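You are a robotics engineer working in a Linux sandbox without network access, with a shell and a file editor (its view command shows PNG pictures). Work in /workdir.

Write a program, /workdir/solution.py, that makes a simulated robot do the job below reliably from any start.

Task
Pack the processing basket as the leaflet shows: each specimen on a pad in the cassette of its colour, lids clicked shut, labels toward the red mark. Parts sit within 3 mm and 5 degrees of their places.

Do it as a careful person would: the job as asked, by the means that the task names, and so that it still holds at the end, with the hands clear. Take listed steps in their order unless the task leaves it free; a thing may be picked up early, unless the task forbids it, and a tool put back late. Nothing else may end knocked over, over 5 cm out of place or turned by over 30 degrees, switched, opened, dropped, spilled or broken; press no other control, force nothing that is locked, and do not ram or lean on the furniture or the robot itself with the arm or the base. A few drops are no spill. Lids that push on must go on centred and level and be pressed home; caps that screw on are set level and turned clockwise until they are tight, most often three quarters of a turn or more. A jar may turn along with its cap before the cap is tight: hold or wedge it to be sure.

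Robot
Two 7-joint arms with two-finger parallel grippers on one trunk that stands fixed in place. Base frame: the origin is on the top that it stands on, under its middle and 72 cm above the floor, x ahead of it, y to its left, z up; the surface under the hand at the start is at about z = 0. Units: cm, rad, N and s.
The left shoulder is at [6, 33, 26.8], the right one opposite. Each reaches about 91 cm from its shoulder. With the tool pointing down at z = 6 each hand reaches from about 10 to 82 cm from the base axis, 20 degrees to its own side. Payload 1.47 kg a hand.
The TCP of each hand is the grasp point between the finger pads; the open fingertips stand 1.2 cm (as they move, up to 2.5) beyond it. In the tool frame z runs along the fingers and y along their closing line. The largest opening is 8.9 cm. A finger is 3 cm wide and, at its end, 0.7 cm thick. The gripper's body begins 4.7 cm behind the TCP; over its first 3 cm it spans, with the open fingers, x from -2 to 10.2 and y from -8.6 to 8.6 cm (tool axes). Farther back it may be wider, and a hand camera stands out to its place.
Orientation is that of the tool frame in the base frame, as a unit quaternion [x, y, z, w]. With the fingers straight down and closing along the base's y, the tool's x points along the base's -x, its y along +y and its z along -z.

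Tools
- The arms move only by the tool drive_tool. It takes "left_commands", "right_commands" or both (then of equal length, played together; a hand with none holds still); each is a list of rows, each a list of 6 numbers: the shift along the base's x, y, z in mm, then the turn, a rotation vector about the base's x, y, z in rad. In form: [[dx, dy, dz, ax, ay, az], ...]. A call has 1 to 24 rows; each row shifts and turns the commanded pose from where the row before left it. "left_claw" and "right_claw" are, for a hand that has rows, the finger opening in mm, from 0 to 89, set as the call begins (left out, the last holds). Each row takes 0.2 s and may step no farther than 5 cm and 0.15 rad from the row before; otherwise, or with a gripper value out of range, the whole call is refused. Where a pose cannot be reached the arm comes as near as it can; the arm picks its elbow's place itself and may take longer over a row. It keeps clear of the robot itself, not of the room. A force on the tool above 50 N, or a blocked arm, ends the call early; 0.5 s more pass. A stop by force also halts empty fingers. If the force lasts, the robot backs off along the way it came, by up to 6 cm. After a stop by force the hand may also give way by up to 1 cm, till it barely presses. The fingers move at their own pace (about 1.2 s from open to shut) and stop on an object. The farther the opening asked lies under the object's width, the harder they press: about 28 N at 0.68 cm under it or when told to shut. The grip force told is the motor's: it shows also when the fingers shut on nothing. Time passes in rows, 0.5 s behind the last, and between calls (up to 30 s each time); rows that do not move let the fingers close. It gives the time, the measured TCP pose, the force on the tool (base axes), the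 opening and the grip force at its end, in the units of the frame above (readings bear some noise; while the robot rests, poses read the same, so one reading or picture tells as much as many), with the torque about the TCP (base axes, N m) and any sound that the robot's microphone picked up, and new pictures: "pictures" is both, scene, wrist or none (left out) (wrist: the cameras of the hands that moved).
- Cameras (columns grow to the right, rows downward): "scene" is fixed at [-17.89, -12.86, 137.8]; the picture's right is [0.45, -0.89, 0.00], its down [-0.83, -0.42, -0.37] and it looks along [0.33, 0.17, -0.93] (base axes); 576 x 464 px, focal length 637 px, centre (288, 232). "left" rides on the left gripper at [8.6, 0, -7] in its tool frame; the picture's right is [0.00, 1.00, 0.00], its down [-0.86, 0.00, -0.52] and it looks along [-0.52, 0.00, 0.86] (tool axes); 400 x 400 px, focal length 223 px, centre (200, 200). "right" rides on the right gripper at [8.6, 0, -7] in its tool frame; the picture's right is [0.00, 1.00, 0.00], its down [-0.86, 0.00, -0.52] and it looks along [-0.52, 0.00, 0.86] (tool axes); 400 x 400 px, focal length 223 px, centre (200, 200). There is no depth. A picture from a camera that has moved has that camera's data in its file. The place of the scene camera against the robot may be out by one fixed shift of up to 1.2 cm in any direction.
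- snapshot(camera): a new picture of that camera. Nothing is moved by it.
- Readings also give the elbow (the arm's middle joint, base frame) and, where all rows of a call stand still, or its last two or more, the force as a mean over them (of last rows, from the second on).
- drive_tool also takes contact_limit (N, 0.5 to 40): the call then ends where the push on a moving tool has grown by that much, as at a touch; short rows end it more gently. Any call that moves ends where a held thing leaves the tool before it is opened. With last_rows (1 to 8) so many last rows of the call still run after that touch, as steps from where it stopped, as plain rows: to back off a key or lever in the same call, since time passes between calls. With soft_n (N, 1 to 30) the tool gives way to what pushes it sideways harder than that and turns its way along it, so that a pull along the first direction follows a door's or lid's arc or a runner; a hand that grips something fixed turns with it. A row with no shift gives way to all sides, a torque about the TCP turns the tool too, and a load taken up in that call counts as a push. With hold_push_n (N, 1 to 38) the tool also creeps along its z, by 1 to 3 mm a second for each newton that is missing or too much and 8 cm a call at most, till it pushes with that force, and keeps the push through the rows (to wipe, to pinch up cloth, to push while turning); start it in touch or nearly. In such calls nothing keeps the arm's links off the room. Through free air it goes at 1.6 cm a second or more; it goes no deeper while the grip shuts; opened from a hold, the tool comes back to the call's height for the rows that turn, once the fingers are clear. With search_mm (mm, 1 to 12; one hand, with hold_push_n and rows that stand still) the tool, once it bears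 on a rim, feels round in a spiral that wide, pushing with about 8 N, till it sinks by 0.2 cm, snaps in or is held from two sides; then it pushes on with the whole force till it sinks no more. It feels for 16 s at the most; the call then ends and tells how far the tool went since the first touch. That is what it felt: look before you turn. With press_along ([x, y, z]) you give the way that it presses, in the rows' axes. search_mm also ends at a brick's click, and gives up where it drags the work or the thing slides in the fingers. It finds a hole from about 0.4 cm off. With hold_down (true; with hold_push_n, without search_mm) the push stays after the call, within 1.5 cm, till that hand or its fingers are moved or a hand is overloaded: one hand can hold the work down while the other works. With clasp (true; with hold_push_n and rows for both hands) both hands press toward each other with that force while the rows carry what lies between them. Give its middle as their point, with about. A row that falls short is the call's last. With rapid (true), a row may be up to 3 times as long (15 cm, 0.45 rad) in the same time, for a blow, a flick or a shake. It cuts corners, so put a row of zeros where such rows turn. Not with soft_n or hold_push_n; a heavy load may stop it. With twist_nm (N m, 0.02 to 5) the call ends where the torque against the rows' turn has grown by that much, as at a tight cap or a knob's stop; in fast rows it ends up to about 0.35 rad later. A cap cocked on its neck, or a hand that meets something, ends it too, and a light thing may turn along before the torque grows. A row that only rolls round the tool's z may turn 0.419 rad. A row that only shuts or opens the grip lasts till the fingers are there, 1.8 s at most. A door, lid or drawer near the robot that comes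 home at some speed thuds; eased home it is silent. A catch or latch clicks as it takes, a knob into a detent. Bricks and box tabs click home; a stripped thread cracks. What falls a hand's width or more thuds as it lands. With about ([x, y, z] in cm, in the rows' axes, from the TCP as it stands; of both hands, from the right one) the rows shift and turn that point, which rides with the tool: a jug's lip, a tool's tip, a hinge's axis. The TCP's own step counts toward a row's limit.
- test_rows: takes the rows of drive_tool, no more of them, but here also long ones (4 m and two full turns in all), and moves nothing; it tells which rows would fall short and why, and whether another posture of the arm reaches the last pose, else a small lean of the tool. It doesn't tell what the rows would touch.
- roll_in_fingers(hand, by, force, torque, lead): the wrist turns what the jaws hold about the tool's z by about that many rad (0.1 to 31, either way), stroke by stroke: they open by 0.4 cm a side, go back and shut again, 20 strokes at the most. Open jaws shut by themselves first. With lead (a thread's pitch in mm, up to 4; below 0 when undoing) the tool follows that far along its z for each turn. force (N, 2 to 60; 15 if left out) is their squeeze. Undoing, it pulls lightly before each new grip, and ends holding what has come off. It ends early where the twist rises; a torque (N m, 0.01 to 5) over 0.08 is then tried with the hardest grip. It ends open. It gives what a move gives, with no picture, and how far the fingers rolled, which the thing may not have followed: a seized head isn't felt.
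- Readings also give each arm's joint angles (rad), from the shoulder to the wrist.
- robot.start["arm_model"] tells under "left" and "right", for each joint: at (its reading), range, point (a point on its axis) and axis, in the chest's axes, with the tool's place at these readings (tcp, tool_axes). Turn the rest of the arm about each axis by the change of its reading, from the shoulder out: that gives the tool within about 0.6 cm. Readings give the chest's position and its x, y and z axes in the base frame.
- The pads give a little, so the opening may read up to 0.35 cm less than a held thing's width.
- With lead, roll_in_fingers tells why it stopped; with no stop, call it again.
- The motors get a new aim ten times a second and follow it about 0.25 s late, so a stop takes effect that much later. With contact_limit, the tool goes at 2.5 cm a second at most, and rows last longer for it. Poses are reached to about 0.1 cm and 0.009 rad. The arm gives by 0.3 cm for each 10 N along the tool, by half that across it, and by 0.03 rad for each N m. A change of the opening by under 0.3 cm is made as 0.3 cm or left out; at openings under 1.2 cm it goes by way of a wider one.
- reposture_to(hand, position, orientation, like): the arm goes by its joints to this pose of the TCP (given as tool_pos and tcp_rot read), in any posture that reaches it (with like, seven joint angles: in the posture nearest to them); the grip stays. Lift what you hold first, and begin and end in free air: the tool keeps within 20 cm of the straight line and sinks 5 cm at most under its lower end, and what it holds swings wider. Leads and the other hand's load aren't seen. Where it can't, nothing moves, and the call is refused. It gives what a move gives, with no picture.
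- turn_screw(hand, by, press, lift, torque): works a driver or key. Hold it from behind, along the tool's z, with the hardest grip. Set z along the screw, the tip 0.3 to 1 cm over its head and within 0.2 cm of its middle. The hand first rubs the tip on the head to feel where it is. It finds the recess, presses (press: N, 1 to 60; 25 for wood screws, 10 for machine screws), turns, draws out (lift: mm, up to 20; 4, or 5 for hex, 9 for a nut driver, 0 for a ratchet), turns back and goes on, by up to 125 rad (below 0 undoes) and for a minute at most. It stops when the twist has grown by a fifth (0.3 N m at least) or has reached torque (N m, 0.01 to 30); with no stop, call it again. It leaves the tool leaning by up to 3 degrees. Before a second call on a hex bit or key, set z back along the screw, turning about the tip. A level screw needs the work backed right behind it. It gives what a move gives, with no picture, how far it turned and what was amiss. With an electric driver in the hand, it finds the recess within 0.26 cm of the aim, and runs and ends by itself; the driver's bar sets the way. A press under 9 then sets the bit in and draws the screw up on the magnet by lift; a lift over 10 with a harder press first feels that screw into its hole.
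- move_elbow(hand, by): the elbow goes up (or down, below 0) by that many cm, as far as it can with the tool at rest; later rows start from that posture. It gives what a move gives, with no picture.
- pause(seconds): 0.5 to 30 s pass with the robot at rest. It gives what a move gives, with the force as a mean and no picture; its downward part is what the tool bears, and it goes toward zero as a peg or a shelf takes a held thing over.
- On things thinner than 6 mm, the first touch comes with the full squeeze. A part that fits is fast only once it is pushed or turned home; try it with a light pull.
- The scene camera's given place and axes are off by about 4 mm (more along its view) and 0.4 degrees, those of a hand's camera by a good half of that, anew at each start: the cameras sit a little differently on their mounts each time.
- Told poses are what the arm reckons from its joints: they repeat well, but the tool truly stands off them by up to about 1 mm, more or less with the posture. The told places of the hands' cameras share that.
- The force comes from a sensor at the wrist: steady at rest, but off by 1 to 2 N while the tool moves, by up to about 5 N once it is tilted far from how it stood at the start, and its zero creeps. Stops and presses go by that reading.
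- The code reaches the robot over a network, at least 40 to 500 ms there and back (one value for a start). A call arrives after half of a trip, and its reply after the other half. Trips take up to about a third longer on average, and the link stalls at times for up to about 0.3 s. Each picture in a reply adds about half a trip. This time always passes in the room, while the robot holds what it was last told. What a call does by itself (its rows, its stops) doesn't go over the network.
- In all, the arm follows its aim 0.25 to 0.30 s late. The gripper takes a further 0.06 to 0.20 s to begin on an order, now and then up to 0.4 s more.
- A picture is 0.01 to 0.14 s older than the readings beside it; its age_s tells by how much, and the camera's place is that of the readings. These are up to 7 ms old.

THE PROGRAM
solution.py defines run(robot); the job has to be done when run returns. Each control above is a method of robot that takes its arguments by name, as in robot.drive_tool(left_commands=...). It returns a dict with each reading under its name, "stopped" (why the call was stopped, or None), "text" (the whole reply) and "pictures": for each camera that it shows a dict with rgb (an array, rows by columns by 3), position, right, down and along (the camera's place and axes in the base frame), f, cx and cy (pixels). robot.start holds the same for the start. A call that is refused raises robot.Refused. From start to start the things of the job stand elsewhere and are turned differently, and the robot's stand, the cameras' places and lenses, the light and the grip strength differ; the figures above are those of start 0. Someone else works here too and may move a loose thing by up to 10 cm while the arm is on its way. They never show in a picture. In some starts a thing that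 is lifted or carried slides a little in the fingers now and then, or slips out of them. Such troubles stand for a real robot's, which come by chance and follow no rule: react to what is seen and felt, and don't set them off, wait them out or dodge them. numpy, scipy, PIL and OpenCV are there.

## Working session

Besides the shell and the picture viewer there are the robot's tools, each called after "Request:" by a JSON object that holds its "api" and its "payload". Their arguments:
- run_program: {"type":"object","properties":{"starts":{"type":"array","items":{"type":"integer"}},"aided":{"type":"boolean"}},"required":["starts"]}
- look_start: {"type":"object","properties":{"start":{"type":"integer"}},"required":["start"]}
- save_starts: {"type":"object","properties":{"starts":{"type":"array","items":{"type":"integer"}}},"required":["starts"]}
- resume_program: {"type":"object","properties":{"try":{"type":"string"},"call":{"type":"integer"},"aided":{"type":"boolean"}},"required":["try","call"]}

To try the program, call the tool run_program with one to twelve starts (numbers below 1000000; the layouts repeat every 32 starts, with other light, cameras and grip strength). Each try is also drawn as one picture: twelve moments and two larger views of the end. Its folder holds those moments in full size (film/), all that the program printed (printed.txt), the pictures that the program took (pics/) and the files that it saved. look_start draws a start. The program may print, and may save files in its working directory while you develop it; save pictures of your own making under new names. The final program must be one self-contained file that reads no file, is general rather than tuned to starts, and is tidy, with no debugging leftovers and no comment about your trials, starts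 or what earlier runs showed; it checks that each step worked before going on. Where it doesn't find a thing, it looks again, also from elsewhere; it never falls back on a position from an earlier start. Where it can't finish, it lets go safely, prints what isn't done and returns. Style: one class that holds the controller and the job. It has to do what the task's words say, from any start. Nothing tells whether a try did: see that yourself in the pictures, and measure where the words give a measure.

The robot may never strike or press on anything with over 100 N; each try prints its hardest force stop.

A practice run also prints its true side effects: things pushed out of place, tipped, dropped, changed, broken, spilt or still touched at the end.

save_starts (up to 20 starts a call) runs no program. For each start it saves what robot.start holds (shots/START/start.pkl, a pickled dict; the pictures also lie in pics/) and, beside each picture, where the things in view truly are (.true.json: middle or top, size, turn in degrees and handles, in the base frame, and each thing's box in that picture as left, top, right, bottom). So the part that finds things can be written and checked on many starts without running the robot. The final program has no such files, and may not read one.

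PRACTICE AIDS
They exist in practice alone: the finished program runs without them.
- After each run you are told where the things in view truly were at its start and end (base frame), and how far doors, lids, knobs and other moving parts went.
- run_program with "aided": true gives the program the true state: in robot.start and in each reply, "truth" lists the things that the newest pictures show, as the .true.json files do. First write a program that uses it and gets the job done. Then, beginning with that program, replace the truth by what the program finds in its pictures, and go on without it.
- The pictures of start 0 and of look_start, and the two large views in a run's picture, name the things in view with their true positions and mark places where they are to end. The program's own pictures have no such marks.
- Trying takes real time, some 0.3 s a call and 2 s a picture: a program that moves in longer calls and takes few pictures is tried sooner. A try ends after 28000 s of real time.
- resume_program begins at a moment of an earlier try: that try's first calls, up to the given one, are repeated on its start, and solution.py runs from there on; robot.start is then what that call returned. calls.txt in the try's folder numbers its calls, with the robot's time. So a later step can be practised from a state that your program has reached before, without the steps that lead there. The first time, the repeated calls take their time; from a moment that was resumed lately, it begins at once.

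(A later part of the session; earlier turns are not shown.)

Request:
{"api": "run_program", "payload": {"starts": [221,222,223,224,225,226,227,228,229,230,231,249], "aided": true}}

```text
start 221: the program ran to its end; ended at 1209 s after 701 calls; force stops 1, the hardest at 50 N; side effects: none; picture: runs/050_start221/film.png
truly, at the start (base frame, cm): processing basket middle [23.7, 2.2, 3.9], turned 113.0 degrees; upper tier middle [44.7, 26.8, 1.7], turned -87.0 degrees; large cassette middle [33.4, 40.7, 1.3], turned -87.0 degrees; biopsy pad middle [25.8, -15.3, 1.3], turned -86.0 degrees; inked specimen middle [34.7, -30.8, 1.3], turned -86.0 degrees; large cassette middle [24.3, 20.6, 1.3], turned -87.0 degrees; biopsy pad middle [26.3, -23.3, 1.3], turned -86.0 degrees; inked specimen middle [33.6, -14.8, 1.3], turned -86.0 degrees; large cassette middle [23.2, 39.5, 1.3], turned -87.0 degrees; biopsy pad middle [26.9, -31.3, 1.3], turned -86.0 degrees; inked specimen middle [35.2, -38.8, 1.3], turned -86.0 degrees; large cassette middle [23.8, 28.7, 1.3], turned 128.0 degrees; biopsy pad middle [27.4, -39.3, 1.3], turned -86.0 degrees; inked specimen middle [34.1, -22.8, 1.3], turned -86.0 degrees; basket cover middle [34.4, 26.2, 1.8], turned -87.0 degrees; cassette lid middle [41.9, -14.3, 1.4], turned -86.0 degrees
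truly, at the end (base frame, cm): processing basket middle [15.4, 2.1, 3.9], turned 110.0 degrees; upper tier middle [15.5, 2.1, 5.2], turned -70.0 degrees; basket cover middle [15.4, 2.0, 7.9], turned -71.0 degrees; cassette tray middle [34.0, 30.7, 0.5], turned -87.0 degrees; specimen tray middle [34.9, -26.7, 0.6], turned -86.0 degrees; towel middle [23.9, -71.1, 0.1], its own corners [[2.4, -56.7, 0.1], [4.2, -86.7, 0.2], [44.4, -84.9, 0.1], [42.7, -54.8, 0.1]], 100% lying open
The basket is packed.
['2:cassette left the fingers', '8:lid left the fingers']
worst true: [('17:lid', [0.15, -0.07, 0.2, 0.0, 0.0]), ('5:specimen', [0.16, -0.07, -0.02, 0.0, 0.0])]
[-0.01 -0.  ] calls 701 refused 0 views 129 real 3711

start 222: the program ran to its end; ended at 1218 s after 632 calls; force stops 0; side effects: none; picture: runs/050_start222/film.png
truly, at the start (base frame, cm): processing basket middle [25.4, 7.3, 3.9], turned -115.0 degrees; upper tier middle [44.8, 30.6, 1.7], turned -92.0 degrees; large cassette middle [34.9, 45.5, 1.3], turned -92.0 degrees; biopsy pad middle [23.2, -10.3, 1.3], turned -91.0 degrees; inked specimen middle [30.6, -26.4, 1.3], turned -91.0 degrees; large cassette middle [23.9, 26.4, 1.3], turned -92.0 degrees; biopsy pad middle [23.0, -18.3, 1.3], turned -91.0 degrees; inked specimen middle [31.0, -10.4, 1.3], turned -91.0 degrees; large cassette middle [24.6, 45.3, 1.3], turned -92.0 degrees; biopsy pad middle [22.8, -26.3, 1.3], turned -91.0 degrees; inked specimen middle [30.5, -34.4, 1.3], turned -91.0 degrees; large cassette middle [24.3, 35.8, 1.3], turned -92.0 degrees; biopsy pad middle [22.7, -34.3, 1.3], turned -91.0 degrees; inked specimen middle [30.8, -18.4, 1.3], turned -91.0 degrees; basket cover middle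 [34.5, 31.0, 1.8], turned -92.0 degrees; cassette lid middle [39.3, -10.6, 1.4], turned -91.0 degrees
truly, at the end (base frame, cm): processing basket middle [25.4, 7.3, 3.9], turned -115.0 degrees; upper tier middle [25.5, 7.4, 5.2], turned -115.0 degrees; basket cover middle [25.5, 7.4, 7.9], turned -115.0 degrees; cassette tray middle [34.6, 35.5, 0.5], turned -92.0 degrees; specimen tray middle [31.2, -22.4, 0.6], turned -91.0 degrees; towel middle [16.4, -65.6, 0.1], its own corners [[-3.7, -49.4, 0.1], [-4.6, -79.5, 0.2], [35.6, -81.2, 0.1], [36.5, -51.1, 0.1]], 100% lying open
The basket is packed.
worst true: [('10:cassette', [-0.06, 0.16, 0.15, 0.0, 1.0]), ('12:pad', [-0.04, 0.18, 0.13, 0.0, 1.0])]
[-0.03 -0.  ] calls 632 refused 0 views 112 real 3663

start 223: the program ran to its end; ended at 1166 s after 653 calls; force stops 0; side effects: none; picture: runs/050_start223/film.png
truly, at the start (base frame, cm): processing basket middle [31.0, -4.5, 3.9], turned 122.0 degrees; upper tier middle [47.7, 19.7, 1.7], turned -98.0 degrees; large cassette middle [39.4, 35.5, 1.3], turned -98.0 degrees; biopsy pad middle [21.8, -20.8, 1.3], turned -97.0 degrees; inked specimen middle [27.7, -37.6, 1.3], turned -97.0 degrees; large cassette middle [26.5, 17.5, 1.3], turned -98.0 degrees; biopsy pad middle [20.9, -28.8, 1.3], turned -97.0 degrees; inked specimen middle [29.6, -21.7, 1.3], turned -97.0 degrees; large cassette middle [29.1, 36.4, 1.3], turned -98.0 degrees; biopsy pad middle [20.0, -36.7, 1.3], turned -97.0 degrees; inked specimen middle [26.8, -45.6, 1.3], turned -97.0 degrees; large cassette middle [27.8, 27.0, 1.3], turned -98.0 degrees; biopsy pad middle [19.1, -44.7, 1.3], turned -97.0 degrees; inked specimen middle [28.7, -29.7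, 1.3], turned -97.0 degrees; basket cover middle [37.5, 21.1, 1.8], turned -98.0 degrees; cassette lid middle [37.8, -22.7, 1.4], turned -97.0 degrees
truly, at the end (base frame, cm): processing basket middle [31.1, -4.5, 3.9], turned 122.0 degrees; upper tier middle [31.1, -4.5, 5.2], turned -58.0 degrees; basket cover middle [31.1, -4.5, 7.9], turned -58.0 degrees; specimen tray middle [28.7, -33.7, 0.6], turned -97.0 degrees; cassette tray middle [38.0, 25.5, 0.5], turned -98.0 degrees
The basket is packed.
['18:cover left the fingers']
worst true: [('8:lid', [-0.01, -0.14, 0.1, 0.0, 0.0]), ('9:tier', [0.05, 0.08, -0.1, 0.0, 0.0])]
[-0.    0.01] calls 653 refused 0 views 117 real 3650

start 224: the program ran to its end; ended at 1371 s after 705 calls; force stops 0; side effects: none; picture: runs/050_start224/film.png
truly, at the start (base frame, cm): processing basket middle [27.5, 13.2, 3.9], turned -102.0 degrees; upper tier middle [43.1, 37.8, 1.7], turned -91.0 degrees; large cassette middle [32.9, 52.4, 1.3], turned -91.0 degrees; biopsy pad middle [20.7, -3.9, 1.3], turned -91.0 degrees; inked specimen middle [28.2, -20.0, 1.3], turned -91.0 degrees; large cassette middle [22.3, 33.1, 1.3], turned -91.0 degrees; biopsy pad middle [20.5, -11.9, 1.3], turned -91.0 degrees; inked specimen middle [28.5, -4.0, 1.3], turned -91.0 degrees; large cassette middle [24.4, 53.0, 1.3], turned -168.0 degrees; biopsy pad middle [20.4, -19.9, 1.3], turned -91.0 degrees; inked specimen middle [28.1, -28.0, 1.3], turned -91.0 degrees; large cassette middle [22.5, 42.6, 1.3], turned -91.0 degrees; biopsy pad middle [20.3, -27.9, 1.3], turned -91.0 degrees; inked specimen middle [28.3, -12.0, 1.3], turned -91.0 degrees; basket cover middle [32.8, 37.9, 1.8], turned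 -91.0 degrees; cassette lid middle [36.8, -4.1, 1.4], turned -91.0 degrees
truly, at the end (base frame, cm): processing basket middle [27.5, 13.2, 3.9], turned -102.0 degrees; upper tier middle [27.6, 13.3, 5.2], turned -102.0 degrees; basket cover middle [27.5, 13.3, 7.9], turned -103.0 degrees; cassette tray middle [32.8, 42.4, 0.5], turned -91.0 degrees; towel middle [14.1, -59.3, 0.1], its own corners [[-6.1, -43.1, 0.1], [-6.9, -73.2, 0.2], [33.4, -74.7, 0.1], [34.2, -44.6, 0.1]], 100% lying open; specimen tray middle [28.8, -16.0, 0.6], turned -91.0 degrees
The basket is packed.
['1:cassette left the fingers']
worst true: [('3:pad', [-0.07, 0.2, 0.03, 0.0, 0.0]), ('10:cassette', [-0.02, 0.15, 0.05, -1.0, 0.0])]
[-0.03 -0.05] calls 705 refused 0 views 125 real 4035

start 225: the program ran to its end; ended at 1353 s after 791 calls; force stops 0; side effects: none; picture: runs/050_start225/film.png
truly, at the start (base frame, cm): processing basket middle [23.9, 2.1, 3.9], turned -30.0 degrees; upper tier middle [43.6, 28.7, 1.7], turned -84.0 degrees; large cassette middle [31.6, 42.0, 1.3], turned -84.0 degrees; biopsy pad middle [26.7, -15.4, 1.3], turned -84.0 degrees; inked specimen middle [36.3, -30.5, 1.3], turned -84.0 degrees; large cassette middle [23.6, 21.5, 1.3], turned -84.0 degrees; biopsy pad middle [27.6, -23.4, 1.3], turned -84.0 degrees; inked specimen middle [34.5, -14.6, 1.3], turned -84.0 degrees; large cassette middle [21.5, 40.3, 1.3], turned -84.0 degrees; biopsy pad middle [28.5, -31.3, 1.3], turned -84.0 degrees; inked specimen middle [37.2, -38.4, 1.3], turned -84.0 degrees; large cassette middle [22.5, 30.9, 1.3], turned -84.0 degrees; biopsy pad middle [29.4, -39.3, 1.3], turned -84.0 degrees; inked specimen middle [35.4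, -22.5, 1.3], turned -84.0 degrees; basket cover middle [33.4, 27.6, 1.8], turned -84.0 degrees; cassette lid middle [42.7, -13.6, 1.4], turned -84.0 degrees
truly, at the end (base frame, cm): processing basket middle [23.9, 2.1, 3.9], turned -30.0 degrees; upper tier middle [23.9, 2.2, 5.2], turned 150.0 degrees; basket cover middle [23.9, 2.1, 7.9], turned 150.0 degrees; cassette tray middle [32.8, 32.0, 0.5], turned -84.0 degrees; specimen tray middle [36.3, -26.4, 0.6], turned -84.0 degrees; towel middle [27.3, -71.2, 0.1], its own corners [[5.2, -57.8, 0.1], [8.3, -87.7, 0.2], [48.5, -84.1, 0.1], [45.4, -54.1, 0.1]], 100% lying open
The basket is packed.
['16:lid left the fingers', '16:lid lid left the', '17:lid left the fingers', '18:cover left the fingers']
worst true: [('13:pad', [-0.16, 0.12, 0.03, 0.0, 0.0]), ('12:pad', [0.07, 0.14, 0.03, -1.0, 0.0])]
[0.01 0.01] calls 789 refused 2 views 152 real 4107

start 226: the program ran to its end; ended at 1042 s after 667 calls; force stops 0; side effects: none; picture: runs/050_start226/film.png
truly, at the start (base frame, cm): processing basket middle [24.7, 7.0, 3.9], turned -20.0 degrees; upper tier middle [40.1, 32.6, 1.7], turned -86.0 degrees; large cassette middle [28.7, 46.3, 1.3], turned -86.0 degrees; biopsy pad middle [21.7, -11.1, 1.3], turned -85.0 degrees; inked specimen middle [31.0, -26.2, 1.3], turned -85.0 degrees; large cassette middle [19.8, 26.2, 1.3], turned -86.0 degrees; biopsy pad middle [22.4, -19.0, 1.3], turned -85.0 degrees; inked specimen middle [29.5, -10.3, 1.3], turned -85.0 degrees; large cassette middle [18.5, 45.1, 1.3], turned -86.0 degrees; biopsy pad middle [23.2, -27.0, 1.3], turned -85.0 degrees; inked specimen middle [31.7, -34.2, 1.3], turned -85.0 degrees; large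 cassette middle [19.2, 35.6, 1.3], turned -86.0 degrees; biopsy pad middle [24.0, -34.9, 1.3], turned -85.0 degrees; inked specimen middle [30.2, -18.3, 1.3], turned -85.0 degrees; basket cover middle [29.9, 31.9, 1.8], turned -86.0 degrees; cassette lid middle [37.7, -9.5, 1.4], turned -85.0 degrees
truly, at the end (base frame, cm): processing basket middle [18.0, 7.8, 3.9], turned -20.0 degrees; upper tier middle [18.1, 7.8, 5.2], turned -20.0 degrees; basket cover middle [18.1, 7.8, 7.9], turned -21.0 degrees; cassette tray middle [29.4, 36.4, 0.5], turned -86.0 degrees; towel middle [19.7, -66.6, 0.1], its own corners [[-1.8, -52.2, 0.1], [0.0, -82.3, 0.2], [40.3, -80.3, 0.1], [38.4, -50.3, 0.1]], 100% lying open; specimen tray middle [31.1, -22.2, 0.6], turned -85.0 degrees
The basket is packed.
worst true: [('16:lid', [0.09, 0.13, 0.2, 0.0, 0.0]), ('4:pad', [0.21, 0.07, 0.03, 0.0, 0.0])]
[ 0.02 -0.  ] calls 666 refused 1 views 117 real 3248

start 227: the program ran to its end; ended at 1146 s after 678 calls; force stops 0; side effects: none; picture: runs/050_start227/film.png
truly, at the start (base frame, cm): processing basket middle [24.8, 14.9, 3.9], turned -141.0 degrees; upper tier middle [38.2, 41.2, 1.7], turned -82.0 degrees; large cassette middle [25.9, 54.0, 1.3], turned -82.0 degrees; biopsy pad middle [24.1, -2.7, 1.3], turned -84.0 degrees; inked specimen middle [33.4, -17.8, 1.3], turned -84.0 degrees; large cassette middle [18.5, 33.3, 1.3], turned -82.0 degrees; biopsy pad middle [24.9, -10.6, 1.3], turned -84.0 degrees; inked specimen middle [31.8, -1.9, 1.3], turned -84.0 degrees; biopsy pad middle [25.7, -18.6, 1.3], turned -84.0 degrees; inked specimen middle [34.3, -25.8, 1.3], turned -84.0 degrees; large cassette middle [17.1, 42.7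, 1.3], turned -82.0 degrees; biopsy pad middle [26.5, -26.6, 1.3], turned -84.0 degrees; inked specimen middle [32.6, -9.9, 1.3], turned -84.0 degrees; basket cover middle [28.0, 39.7, 1.8], turned -82.0 degrees; cassette lid middle [40.1, -1.1, 1.4], turned -84.0 degrees; cassette lid middle [40.9, -9.0, 1.4], turned -84.0 degrees
truly, at the end (base frame, cm): processing basket middle [24.8, 14.9, 3.9], turned -141.0 degrees; upper tier middle [24.8, 14.9, 5.2], turned -141.0 degrees; basket cover middle [24.8, 14.9, 7.9], turned -141.0 degrees; cassette tray middle [27.3, 44.1, 0.5], turned -82.0 degrees; towel middle [26.2, -59.7, 0.1], its own corners [[3.6, -47.0, 0.1], [7.8, -76.9, 0.2], [47.8, -71.8, 0.1], [43.6, -42.0, 0.1]], 100% lying open; basket leaflet middle [60.6, 28.6, 13.3], turned -76.0 degrees; specimen tray middle [33.5, -13.8, 0.6], turned -84.0 degrees
The basket is packed.
worst true: [('15:specimen', [0.04, -0.14, 0.08, 0.0, 0.0]), ('6:specimen', [0.17, 0.01, -0.02, 0.0, 0.0])]
[-0.02  0.02] calls 676 refused 2 views 116 real 3474

start 228: the program ran to its end; ended at 1266 s after 819 calls; force stops 0; side effects: none; picture: runs/050_start228/film.png
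truly, at the start (base frame, cm): processing basket middle [19.1, -3.0, 3.9], turned 71.0 degrees; upper tier middle [44.7, 24.1, 1.7], turned -92.0 degrees; large cassette middle [34.7, 38.8, 1.3], turned -92.0 degrees; biopsy pad middle [21.4, -20.5, 1.3], turned -92.0 degrees; inked specimen middle [28.6, -36.8, 1.3], turned -92.0 degrees; large cassette middle [23.9, 19.6, 1.3], turned -92.0 degrees; inked specimen middle [29.2, -20.8, 1.3], turned -92.0 degrees; large cassette middle [24.4, 38.6, 1.3], turned -92.0 degrees; biopsy pad middle [20.8, -36.5, 1.3], turned -92.0 degrees; inked specimen middle [28.2, -44.8, 1.3], turned -92.0 degrees; large cassette middle [24.9, 32.0, 1.3], turned -91.0 degrees; biopsy pad middle [20.5, -44.5, 1.3], turned -92.0 degrees; inked specimen middle [28.9, -28.8, 1.3], turned -92.0 degrees; basket cover middle [34.5, 24.3, 1.8], turned -92.0 degrees; cassette lid middle [37.5, -21.1, 1.4], turned -92.0 degrees; cassette lid middle [37.2, -29.1, 1.4], turned -92.0 degrees
truly, at the end (base frame, cm): processing basket middle [19.1, -3.0, 3.9], turned 71.0 degrees; upper tier middle [19.1, -3.0, 5.2], turned -109.0 degrees; basket cover middle [19.2, -3.1, 7.9], turned -109.0 degrees; cassette tray middle [34.5, 28.8, 0.5], turned -92.0 degrees; specimen tray middle [29.2, -32.8, 0.6], turned -92.0 degrees
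The basket is packed.
worst true: [('16:lid', [-0.02, -0.06, 0.2, 0.0, 0.0]), ('7:lid', [0.02, -0.15, 0.1, 0.0, 0.0])]
[0.02 0.03] calls 819 refused 0 views 112 real 4042

start 229: the program ran to its end; ended at 1153 s after 662 calls; force stops 0; side effects: none; picture: runs/050_start229/film.png
truly, at the start (base frame, cm): processing basket middle [28.6, 10.7, 3.9], turned -106.0 degrees; upper tier middle [40.5, 35.1, 1.7], turned -88.0 degrees; large cassette middle [29.5, 49.1, 1.3], turned -88.0 degrees; biopsy pad middle [22.4, -7.5, 1.3], turned -86.0 degrees; inked specimen middle [31.2, -23.0, 1.3], turned -86.0 degrees; large cassette middle [20.0, 29.3, 1.3], turned -88.0 degrees; biopsy pad middle [22.9, -15.5, 1.3], turned -86.0 degrees; inked specimen middle [30.2, -7.0, 1.3], turned -86.0 degrees; large cassette middle [19.3, 48.2, 1.3], turned -88.0 degrees; biopsy pad middle [23.4, -23.5, 1.3], turned -86.0 degrees; inked specimen middle [31.7, -31.0, 1.3], turned -86.0 degrees; large cassette middle [19.6, 38.7, 1.3], turned -88.0 degrees; biopsy pad middle [23.9, -31.5, 1.3], turned -86.0 degrees; inked specimen middle [30.7, -15.0, 1.3], turned -86.0 degrees; basket cover middle [30.2, 34.7, 1.8], turned -88.0 degrees; cassette lid middle [38.4, -6.5, 1.4], turned -86.0 degrees
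truly, at the end (base frame, cm): processing basket middle [28.6, 10.8, 3.9], turned -106.0 degrees; upper tier middle [28.7, 10.8, 5.2], turned -106.0 degrees; basket cover middle [28.6, 10.7, 7.9], turned -106.0 degrees; cassette tray middle [29.9, 39.2, 0.5], turned -88.0 degrees; towel middle [20.3, -63.3, 0.1], its own corners [[-1.1, -48.8, 0.1], [0.6, -78.9, 0.2], [40.8, -77.1, 0.1], [39.1, -47.0, 0.1]], 100% lying open; specimen tray middle [31.4, -18.9, 0.6], turned -86.0 degrees
The basket is packed.
worst true: [('14:specimen', [0.12, 0.18, 0.08, 0.0, 0.0]), ('15:specimen', [0.05, 0.12, 0.08, 0.0, 0.0])]
[-0.02 -0.08] calls 661 refused 1 views 112 real 3557

start 230: the program ran to its end; ended at 1055 s after 680 calls; force stops 0; side effects: none; picture: runs/050_start230/film.png
truly, at the start (base frame, cm): processing basket middle [32.3, -2.3, 3.9], turned -156.0 degrees; upper tier middle [47.2, 20.1, 1.7], turned -96.0 degrees; large cassette middle [41.7, 35.5, 1.3], turned 164.0 degrees; biopsy pad middle [21.3, -19.5, 1.3], turned -96.0 degrees; inked specimen middle [27.4, -36.2, 1.3], turned -96.0 degrees; large cassette middle [25.0, 16.4, 1.3], turned 83.0 degrees; biopsy pad middle [20.5, -27.4, 1.3], turned -96.0 degrees; inked specimen middle [29.1, -20.3, 1.3], turned -96.0 degrees; large cassette middle [28.1, 36.1, 1.3], turned -96.0 degrees; biopsy pad middle [19.7, -35.4, 1.3], turned -96.0 degrees; inked specimen middle [26.6, -44.2, 1.3], turned -96.0 degrees; large cassette middle [27.1, 26.7, 1.3], turned -96.0 degrees; biopsy pad middle [18.9, -43.4, 1.3], turned -96.0 degrees; inked specimen middle [28.3, -28.2, 1.3], turned -96.0 degrees; basket cover middle [37.0, 21.1, 1.8], turned -96.0 degrees; cassette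 lid middle [37.3, -21.1, 1.4], turned -96.0 degrees
truly, at the end (base frame, cm): processing basket middle [32.3, -2.3, 3.9], turned -156.0 degrees; upper tier middle [32.3, -2.3, 5.2], turned -156.0 degrees; basket cover middle [32.3, -2.3, 7.9], turned -156.0 degrees; cassette tray middle [37.3, 25.6, 0.5], turned -96.0 degrees; specimen tray middle [28.4, -32.3, 0.6], turned -96.0 degrees
The basket is packed.
worst true: [('16:lid', [-0.09, 0.01, 0.2, 0.0, 0.0]), ('17:lid', [0.03, 0.03, 0.2, 1.0, 0.0])]
[-0.01  0.02] calls 678 refused 2 views 117 real 3291

start 231: the program ran to its end; ended at 1099 s after 707 calls; force stops 0; side effects: none; picture: runs/050_start231/film.png
truly, at the start (base frame, cm): processing basket middle [23.6, 6.6, 3.9], turned -105.0 degrees; upper tier middle [42.6, 33.2, 1.7], turned -90.0 degrees; large cassette middle [32.2, 47.7, 1.3], turned -90.0 degrees; biopsy pad middle [20.9, -11.1, 1.3], turned -90.0 degrees; inked specimen middle [28.8, -27.0, 1.3], turned -90.0 degrees; large cassette middle [21.9, 28.2, 1.3], turned -90.0 degrees; biopsy pad middle [21.0, -19.1, 1.3], turned -90.0 degrees; inked specimen middle [28.7, -11.0, 1.3], turned -90.0 degrees; large cassette middle [21.9, 47.2, 1.3], turned -90.0 degrees; biopsy pad middle [21.0, -27.1, 1.3], turned -90.0 degrees; inked specimen middle [28.9, -35.0, 1.3], turned -90.0 degrees; large cassette middle [21.9, 37.7, 1.3], turned -90.0 degrees; biopsy pad middle [21.1, -35.1, 1.3], turned -90.0 degrees; inked specimen middle [28.8, -19.0, 1.3], turned -90.0 degrees; basket cover middle [32.3, 33.2, 1.8], turned -90.0 degrees; cassette lid middle [37.0, -11.0, 1.4], turned -90.0 degrees
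truly, at the end (base frame, cm): processing basket middle [23.6, 6.6, 3.9], turned -105.0 degrees; upper tier middle [23.7, 6.6, 5.2], turned -104.0 degrees; basket cover middle [23.6, 6.6, 7.9], turned -104.0 degrees; cassette tray middle [32.2, 37.7, 0.5], turned -90.0 degrees; specimen tray middle [29.3, -23.0, 0.6], turned -90.0 degrees; towel middle [15.6, -66.6, 0.1], its own corners [[-5.0, -50.9, 0.1], [-5.1, -81.0, 0.2], [35.2, -81.6, 0.1], [35.3, -51.5, 0.1]], 100% lying open
The basket is packed.
worst true: [('16:lid', [-0.11, -0.02, 0.2, 1.0, 0.0]), ('11:cassette', [-0.1, 0.14, 0.05, 0.0, 0.0])]
[-0.01 -0.11] calls 705 refused 2 views 121 real 3439

start 249: the program ran to its end; ended at 1288 s after 685 calls; force stops 0; side effects: none; picture: runs/050_start249/film.png
truly, at the start (base frame, cm): processing basket middle [50.2, 21.3, 3.9], turned -113.0 degrees; upper tier middle [77.4, 3.7, 1.7], turned -167.0 degrees; large cassette middle [89.1, 17.1, 1.3], turned -167.0 degrees; biopsy pad middle [33.3, 14.2, 1.3], turned -169.0 degrees; inked specimen middle [19.0, 3.5, 1.3], turned -169.0 degrees; large cassette middle [67.8, 22.7, 1.3], turned -167.0 degrees; biopsy pad middle [25.4, 12.7, 1.3], turned -169.0 degrees; inked specimen middle [34.7, 6.5, 1.3], turned -169.0 degrees; large cassette middle [86.3, 27.0, 1.3], turned -167.0 degrees; biopsy pad middle [17.5, 11.2, 1.3], turned -169.0 degrees; inked specimen middle [11.1, 2.1, 1.3], turned -169.0 degrees; large cassette middle [77.0, 24.8, 1.3], turned -167.0 degrees; biopsy pad middle [9.7, 9.7, 1.3], turned -169.0 degrees; inked specimen middle [26.8, 5.0, 1.3], turned -169.0 degrees; basket cover middle [75.0, 13.7, 1.8], turned -167.0 degrees; cassette lid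 middle [36.2, -1.7, 1.4], turned -169.0 degrees
truly, at the end (base frame, cm): processing basket middle [50.2, 21.3, 3.9], turned -113.0 degrees; upper tier middle [50.3, 21.3, 5.2], turned 68.0 degrees; basket cover middle [50.3, 21.3, 7.9], turned -112.0 degrees; basket leaflet middle [65.9, -18.5, 13.3], turned -170.0 degrees; specimen tray middle [23.0, 3.8, 0.6], turned -169.0 degrees
The basket is packed.
worst true: [('5:specimen', [-0.17, -0.07, -0.02, 0.0, 0.0]), ('1:cassette', [-0.08, -0.14, 0.05, 0.0, 0.0])]
[-0.03 -0.01] calls 685 refused 0 views 121 real 3891
```

```bash
cd /workdir; cmp dev/main.py dev/main_v19.py; grep -n -i -E "stopped" runs/050_start221/log.txt | grep -v TOUCH | cut -c1-330 | head; echo; grep '^\*' runs/050_start221/log.txt | cut -c1-190 | head -30; echo; grep '^\*' runs/050_start226/log.txt | cut -c1-190 | head; cd dev; python3 - <<'E'
import cv2,glob,numpy as np
T=[]
for r in sorted(glob.glob('/workdir/runs/050_*')):
    f=sorted(glob.glob(r+'/film/*.png'))
    a,b=cv2.imread(f[0],0),cv2.imread(f[-1],0)
    im=np.dstack([a,b,b])[:,70:570]; im=cv2.resize(im,None,fx=0.75,fy=0.75,interpolation=cv2.INTER_AREA)
    cv2.putText(im,r[-3:],(2,20),0,0.6,(0,0,255),2); T.append(im)
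cv2.imwrite('/tmp/a.png',np.vstack([np.hstack(T[i:i+4]) for i in (0,4,8)]))
E
```

```text
30:  #57 drive left t 128.1 [13.52, 7.23, 4.25] F [-0.1, -0.3, 0.1] w 0.0 0.1 q [ 1.2 -0.3  0.1  3.   0.   0.4  1.6]  stopped in row 15 (left hand): the force on the tool passed its limit at 50 N (the readings are from after the stop) 
57:  #104 repos left t 210.6 [19.39, 11.52, 13.47] F [-0.1, 0.2, -0.1] w 4.52 0.0 q [ 1.  -0.7  0.   2.9  0.   0.9 -0.4]  stopped (left hand): the held thing left the tool 
212:  #321 repos right t 574.3 [35.64, -9.77, 12.96] F [-0.7, -0.3, 1.2] w 4.52 0.1 q [ 0.7 -0.2  0.   2.5 -0.   0.8  0.5]  stopped (right hand): the held thing left the tool 

*   gauge left False 0.0 [ 0.13  0.05 -0.28]
* SETBACK #105 v23 2:cassette the cassette left the fingers
*   v24 examine 2:cassette [19.40 11.51 10.54 y8.4 t0.2] -> [19.97 12.71 1.27 y3.8 t4.5]  err [-0.06  0.03  0.11] yaw -0.2 tilt 5 21s
*   v25 spots 2:cassette left 8 ['[31.64 8.16 0.00 y3.0 t0.0]'] 27s
*   hover #115 2:cassette left (0, 0) cost 3.6 [21.03 11.59 13.98 y93.7 t11.3] [ 0.9 -0.4  0.   2.7 -0.   1.1 -0.5] 34s
*   set aside #131 2:cassette [31.73 8.06 0.10 y2.8 t0.1] 
* SETBACK #322 v64 8:lid the lid left the fingers
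*   v65 examine 8:lid [35.68 -9.78 10.45 y-81.2 t0.4] -> [36.50 -6.28 0.25 y-43.1 t6.3]  err [-5.42  8.05 -0.85] yaw 42.9 tilt 0 16s
*   v66 spots 8:lid right 5 ['[33.32 1.57 0.00 y-41.1 t0.0]'] 17s
*   lower 18:cover True 11 [-0.11 -0.12 -0.03]
* [-0.01 -0.  ] calls 701 refused 0 views 129 real 3711

*   slide #215 5:specimen [-0.15 0.11 0.00 y0.0 t0.0] [-0.13  0.15 -0.02  0.    0.  ]
*   refused #447 12:pad False
* [ 0.02 -0.  ] calls 666 refused 1 views 117 real 3248
```

View /tmp/a.png

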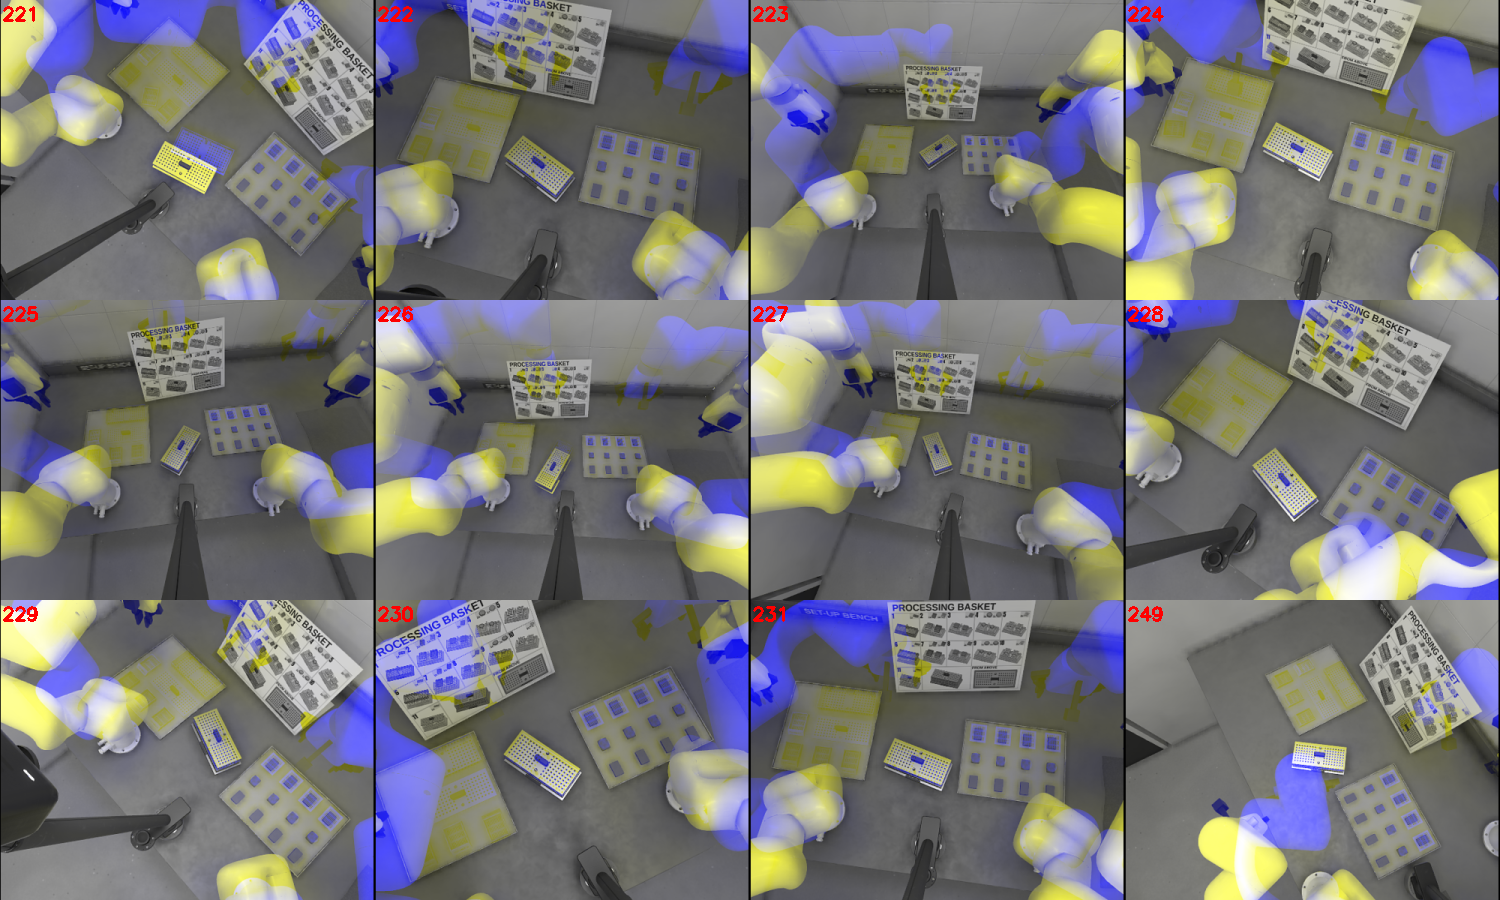

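```bash
cd /workdir; sed -n 1,48p runs/050_start221/log.txt | cut -c1-230; sed -n 52,62p runs/050_start221/calls.txt; echo; sed -n 1,14p runs/050_start226/log.txt | cut -c1-200; grep -c 'passed its limit' runs/04[0-9]_*/log.txt runs/050*/log.txt | grep -v ':0'
```

```text
  v0 detect pad teal 60 ['[28.05 -39.59 1.10 y-84.0 t0.0]', '[27.39 -31.41 1.10 y-84.0 t0.0]', '[26.31 -15.44 1.10 y-84.0 t0.0]', '[26.95 -23.42 1.10 y-84.0 t0.0]']
  v0 detect cassette yellow 60 ['[33.25 41.00 0.40 y-84.0 t0.0]']
  v0 detect cassette blue 60 ['[23.13 39.73 0.40 y-84.0 t0.0]']
  v0 detect cassette orange 60 ['[23.63 28.73 0.40 y-54.0 t0.0]']
  v1 detect basket None 30 ['[23.79 2.49 -0.33 y-67.3 t0.4]', '[39.49 20.92 -0.96 y3.4 t0.3]']
  v2 basket True [23.83 2.06 0.04 y-67.3 t0.1] err [ 0.12 -0.13 -0.01] yaw -0.3 tilt 0 (210/210)
  v3 basket True [23.91 2.29 0.06 y-67.3 t0.0] err [0.2  0.09 0.01] yaw -0.3 tilt 0 (218/218)
  v4 basket True [23.66 2.39 0.03 y-67.3 t0.2] err [-0.03  0.18 -0.02] yaw -0.3 tilt 0 (210/210)
  v5 basket True [23.60 2.14 0.04 y-67.3 t0.1] err [-0.09 -0.06 -0.01] yaw -0.3 tilt 0 (218/218)
  mount right True [0.02 0.06 0.13] [-3.1   0.03 -0.06] [23.75 2.22 0.00 y-67.3 t0.0] err [ 0.05  0.02 -0.05] yaw -0.3 tilt 0
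  #14 drive right t 30.6 [23.79, 2.51, 12.99] F [-0.3, 0.0, 0.2] w 0.0 22.7 q [ 1.2 -0.1 -0.1  2.5 -0.   0.8 -2.4]   
  #18 drive right t 40.0 [21.63, 7.3, 4.23] F [0.1, -0.1, 0.9] w 0.0 23.1 q [ 1.2  0.2  0.   2.4 -0.   0.5 -2.3]  stopped in row 15 (right hand): TOUCH 
  #19 drive right t 41.6 [21.63, 7.3, 4.23] F [0.0, -0.2, 1.0] w 0.0 22.6 q [ 1.2  0.2  0.   2.4 -0.   0.5 -2.3]  stopped in row 5 (right hand): TOUCH 
  #21 drive right t 45.5 [21.6, 7.27, 13.02] F [-0.2, 0.1, 0.3] w 8.88 0.0 q [ 1.2  0.   0.   2.3  0.   0.8 -2.3]   
  gauge right True -0.002 [0.02 0.06 0.12]
  v6 basket True [23.75 2.06 -0.28 y112.8 t0.1] err [ 0.06 -0.14 -0.33] yaw -0.2 tilt 0 (208/208)
  v7 basket True [23.92 2.31 -0.27 y112.8 t0.0] err [ 0.21  0.11 -0.32] yaw -0.2 tilt 0 (204/204)
  v8 basket True [23.66 2.48 -0.26 y112.8 t0.2] err [-0.04  0.27 -0.31] yaw -0.2 tilt 0 (209/209)
  v9 basket True [23.49 2.24 -0.27 y112.8 t0.2] err [-0.2   0.03 -0.32] yaw -0.2 tilt 0 (206/206)
  mount left True [ 0.13  0.05 -0.28] [-0.41  2.8   1.17] [23.71 2.27 0.00 y112.8 t0.0] err [ 0.01  0.07 -0.05] yaw -0.2 tilt 0
  #31 drive left t 65.7 [23.73, 2.2, 13.01] F [0.0, 0.0, 0.2] w 0.0 22.7 q [ 1.  -0.2  0.1  2.6  0.   0.8  2.3]   
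  #44 drive left t 101.1 [21.54, 7.31, 13.06] F [-0.1, 0.1, 0.1] w 8.84 0.1 q [ 1.  -0.4 -0.   2.8 -0.   0.8 -1.7]   
*   gauge left False 0.0 [ 0.13  0.05 -0.28]
  v10 basket True [15.41 2.06 0.01 y109.7 t0.0] err [ 0.02  0.06 -0.04] yaw -0.3 tilt 0 (179/179)
  v11 basket True [15.42 2.07 -0.00 y109.7 t0.0] err [ 0.02  0.07 -0.05] yaw -0.3 tilt 0 (205/205)
  v12 basket True [15.42 2.07 0.02 y109.7 t0.1] err [ 0.02  0.06 -0.03] yaw -0.3 tilt 0 (168/168)
  v13 basket True [15.39 2.04 0.04 y109.7 t0.2] err [-0.    0.03 -0.01] yaw -0.3 tilt 0 (178/178)
  mount left True [ 0.11  0.03 -0.27] [-0.14  3.98  1.98] [15.41 2.06 0.00 y109.7 t0.0] err [ 0.01  0.06 -0.05] yaw -0.3 tilt 0
  #53 drive left t 118.1 [23.7, 2.27, 12.99] F [-0.1, 0.0, 0.2] w 0.0 22.7 q [ 1.  -0.2  0.1  2.6  0.   0.8  2.3]   
  #57 drive left t 128.1 [13.52, 7.23, 4.25] F [-0.1, -0.3, 0.1] w 0.0 0.1 q [ 1.2 -0.3  0.1  3.   0.   0.4  1.6]  stopped in row 15 (left hand): the force on the tool passed its limit at 50 N (the readings are from after the stop
  #58 drive left t 129.3 [13.53, 7.21, 4.24] F [0.0, -0.1, 0.3] w 0.0 0.1 q [ 1.2 -0.3  0.1  3.   0.   0.4  1.6]  stopped in row 3 (left hand): TOUCH 
  #60 drive left t 133.1 [13.5, 7.27, 12.99] F [-0.2, -0.2, 0.1] w 8.88 0.0 q [ 1.2 -0.6  0.1  2.9  0.   0.9  1.6]   
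  gauge left True -0.012 [ 0.11  0.04 -0.28]
== 1:cassette yellow #60 t=133.1 real=314
  v14 detect cassette yellow 30 ['[33.77 40.77 0.40 y-87.0 t0.0]']
  #63 drive left t 138.0 [41.1, 29.92, 27.98] F [0.1, 0.0, 0.0] w 5.87 0.1 q [ 0.1 -0.4  0.   2.3  0.   1.3 -0. ]   
  hover #65 1:cassette left (0, 0) cost 0.0 [33.77 40.77 13.00 y3.0 t0.0] [-0.3 -0.5  0.   2.8  0.   0.8  2.9] 15s
  v15 inspect 1:cassette True [33.33 40.68 0.40 y-86.6 t0.0] err [-0.07 -0.02 -0.05] yaw 0.4 tilt 0 (32/68)
  v16 both [33.34 40.66 0.49 y-86.7 t0.1] err [-0.05 -0.04  0.04] yaw 0.3 tilt 0 (100/100)
  #72 drive left t 155.3 [33.27, 40.68, 3.31] F [0.2, 0.0, 0.2] w 5.21 27.1 q [-0.3 -0.2  0.   2.9  0.   0.4  2.9]   
  v17 hold 1:cassette [-0.08 0.01 -0.11 y-0.2 t0.2] err [ 0.04 -0.02  0.07] yaw -0.4 tilt 0 (40/40)
  v17 basket True [15.43 2.09 -0.01 y109.7 t0.1] err [ 0.03  0.08 -0.06] yaw -0.3 tilt 0 (211/211)
  v18 hold 1:cassette [-0.02 -0.03 0.41 y-0.2 t2.9] err [0.03 0.01 0.07] yaw -0.4 tilt 3 (50/50)
  #83 drive left t 175.4 [16.82, -1.82, 5.29] F [0.2, -0.2, 0.4] w 5.21 27.4 q [ 1.3  0.  -0.   2.6 -0.1  0.5  1.7]  stopped in row 3 (left hand): TOUCH 
  #84 drive left t 176.8 [16.82, -1.84, 5.28] F [0.2, 0.4, 1.0] w 5.21 27.9 q [ 1.3  0.  -0.   2.6 -0.1  0.5  1.7]  stopped in row 4 (left hand): TOUCH 
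  lower 1:cassette True 7 [ 0.   -0.03  0.14]
  #85 drive left t 178.0 [16.82, -1.84, 5.27] F [0.0, 0.1, 0.2] w 5.87 0.1 q [ 1.3  0.  -0.   2.6 -0.1  0.5  1.7]   
  v19 basket True [15.41 2.08 0.03 y109.7 t0.1] err [ 0.01  0.07 -0.02] yaw -0.3 tilt 0 (131/131)
52 115.4 s snapshot
53 118.1 s drive_tool
54 119.9 s reposture_to
55 120.2 s test_rows
56 124.3 s drive_tool
57 128.1 s drive_tool
58 129.3 s drive_tool
59 130.9 s drive_tool
60 133.1 s drive_tool
61 135.8 s reposture_to
62 136.1 s snapshot

  v0 detect pad teal 60 ['[23.20 -18.38 1.10 y-84.0 t0.0]', '[24.70 -34.51 1.10 y-84.0 t0.0]', '[22.37 -10.42 1.10 y-84.0 t0.0]', '[24.04 -26.34 1.10 y-84.0 t0.0]']
  v0 detect cassette yellow 60 ['[29.22 46.81 0.40 y-84.0 t0.0]']
  v0 detect cassette blue 60 []
  v0 detect cassette orange 60 ['[19.68 36.15 0.40 y-84.0 t0.0]']
  v1 detect basket None 30 ['[24.71 7.31 -0.23 y-19.5 t0.1]', '[35.00 26.73 -1.00 y3.9 t0.3]']
  v2 basket True [19.76 7.46 -0.12 y-20.5 t0.1] err [ 1.16 -0.24 -0.17] yaw -0.5 tilt 0 (173/193)
  v3 basket True [17.98 7.71 -0.17 y-20.5 t0.2] err [-0.03 -0.09 -0.22] yaw -0.5 tilt 0 (182/182)
  v4 basket True [18.13 7.71 -0.08 y-20.4 t0.1] err [ 0.12 -0.1  -0.13] yaw -0.4 tilt 0 (218/218)
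  v5 basket True [18.16 7.81 -0.06 y-20.5 t0.1] err [ 0.17  0.01 -0.11] yaw -0.5 tilt 0 (192/192)
  mount right False [0. 0. 0.] [0. 0. 0.] [18.16 7.81 -0.06 y-20.5 t0.1] err [ 0.17  0.01 -0.11] yaw -0.5 tilt 0
  v6 basket True [18.05 7.85 -0.10 y-20.5 t0.1] err [ 0.04  0.06 -0.15] yaw -0.5 tilt 0 (206/206)
  v7 basket True [18.00 7.70 -0.08 y-20.5 t0.2] err [-0.01 -0.1  -0.13] yaw -0.5 tilt 0 (208/208)
  v8 basket True [18.13 7.70 -0.06 y-20.5 t0.1] err [ 0.13 -0.1  -0.11] yaw -0.5 tilt 0 (206/206)
  v9 basket True [18.15 7.83 -0.10 y-20.5 t0.2] err [ 0.16  0.03 -0.15] yaw -0.5 tilt 0 (208/208)
runs/042_start182/log.txt:1
runs/043_start188/log.txt:1
runs/044_start186/log.txt:2
runs/050_start221/log.txt:1
```

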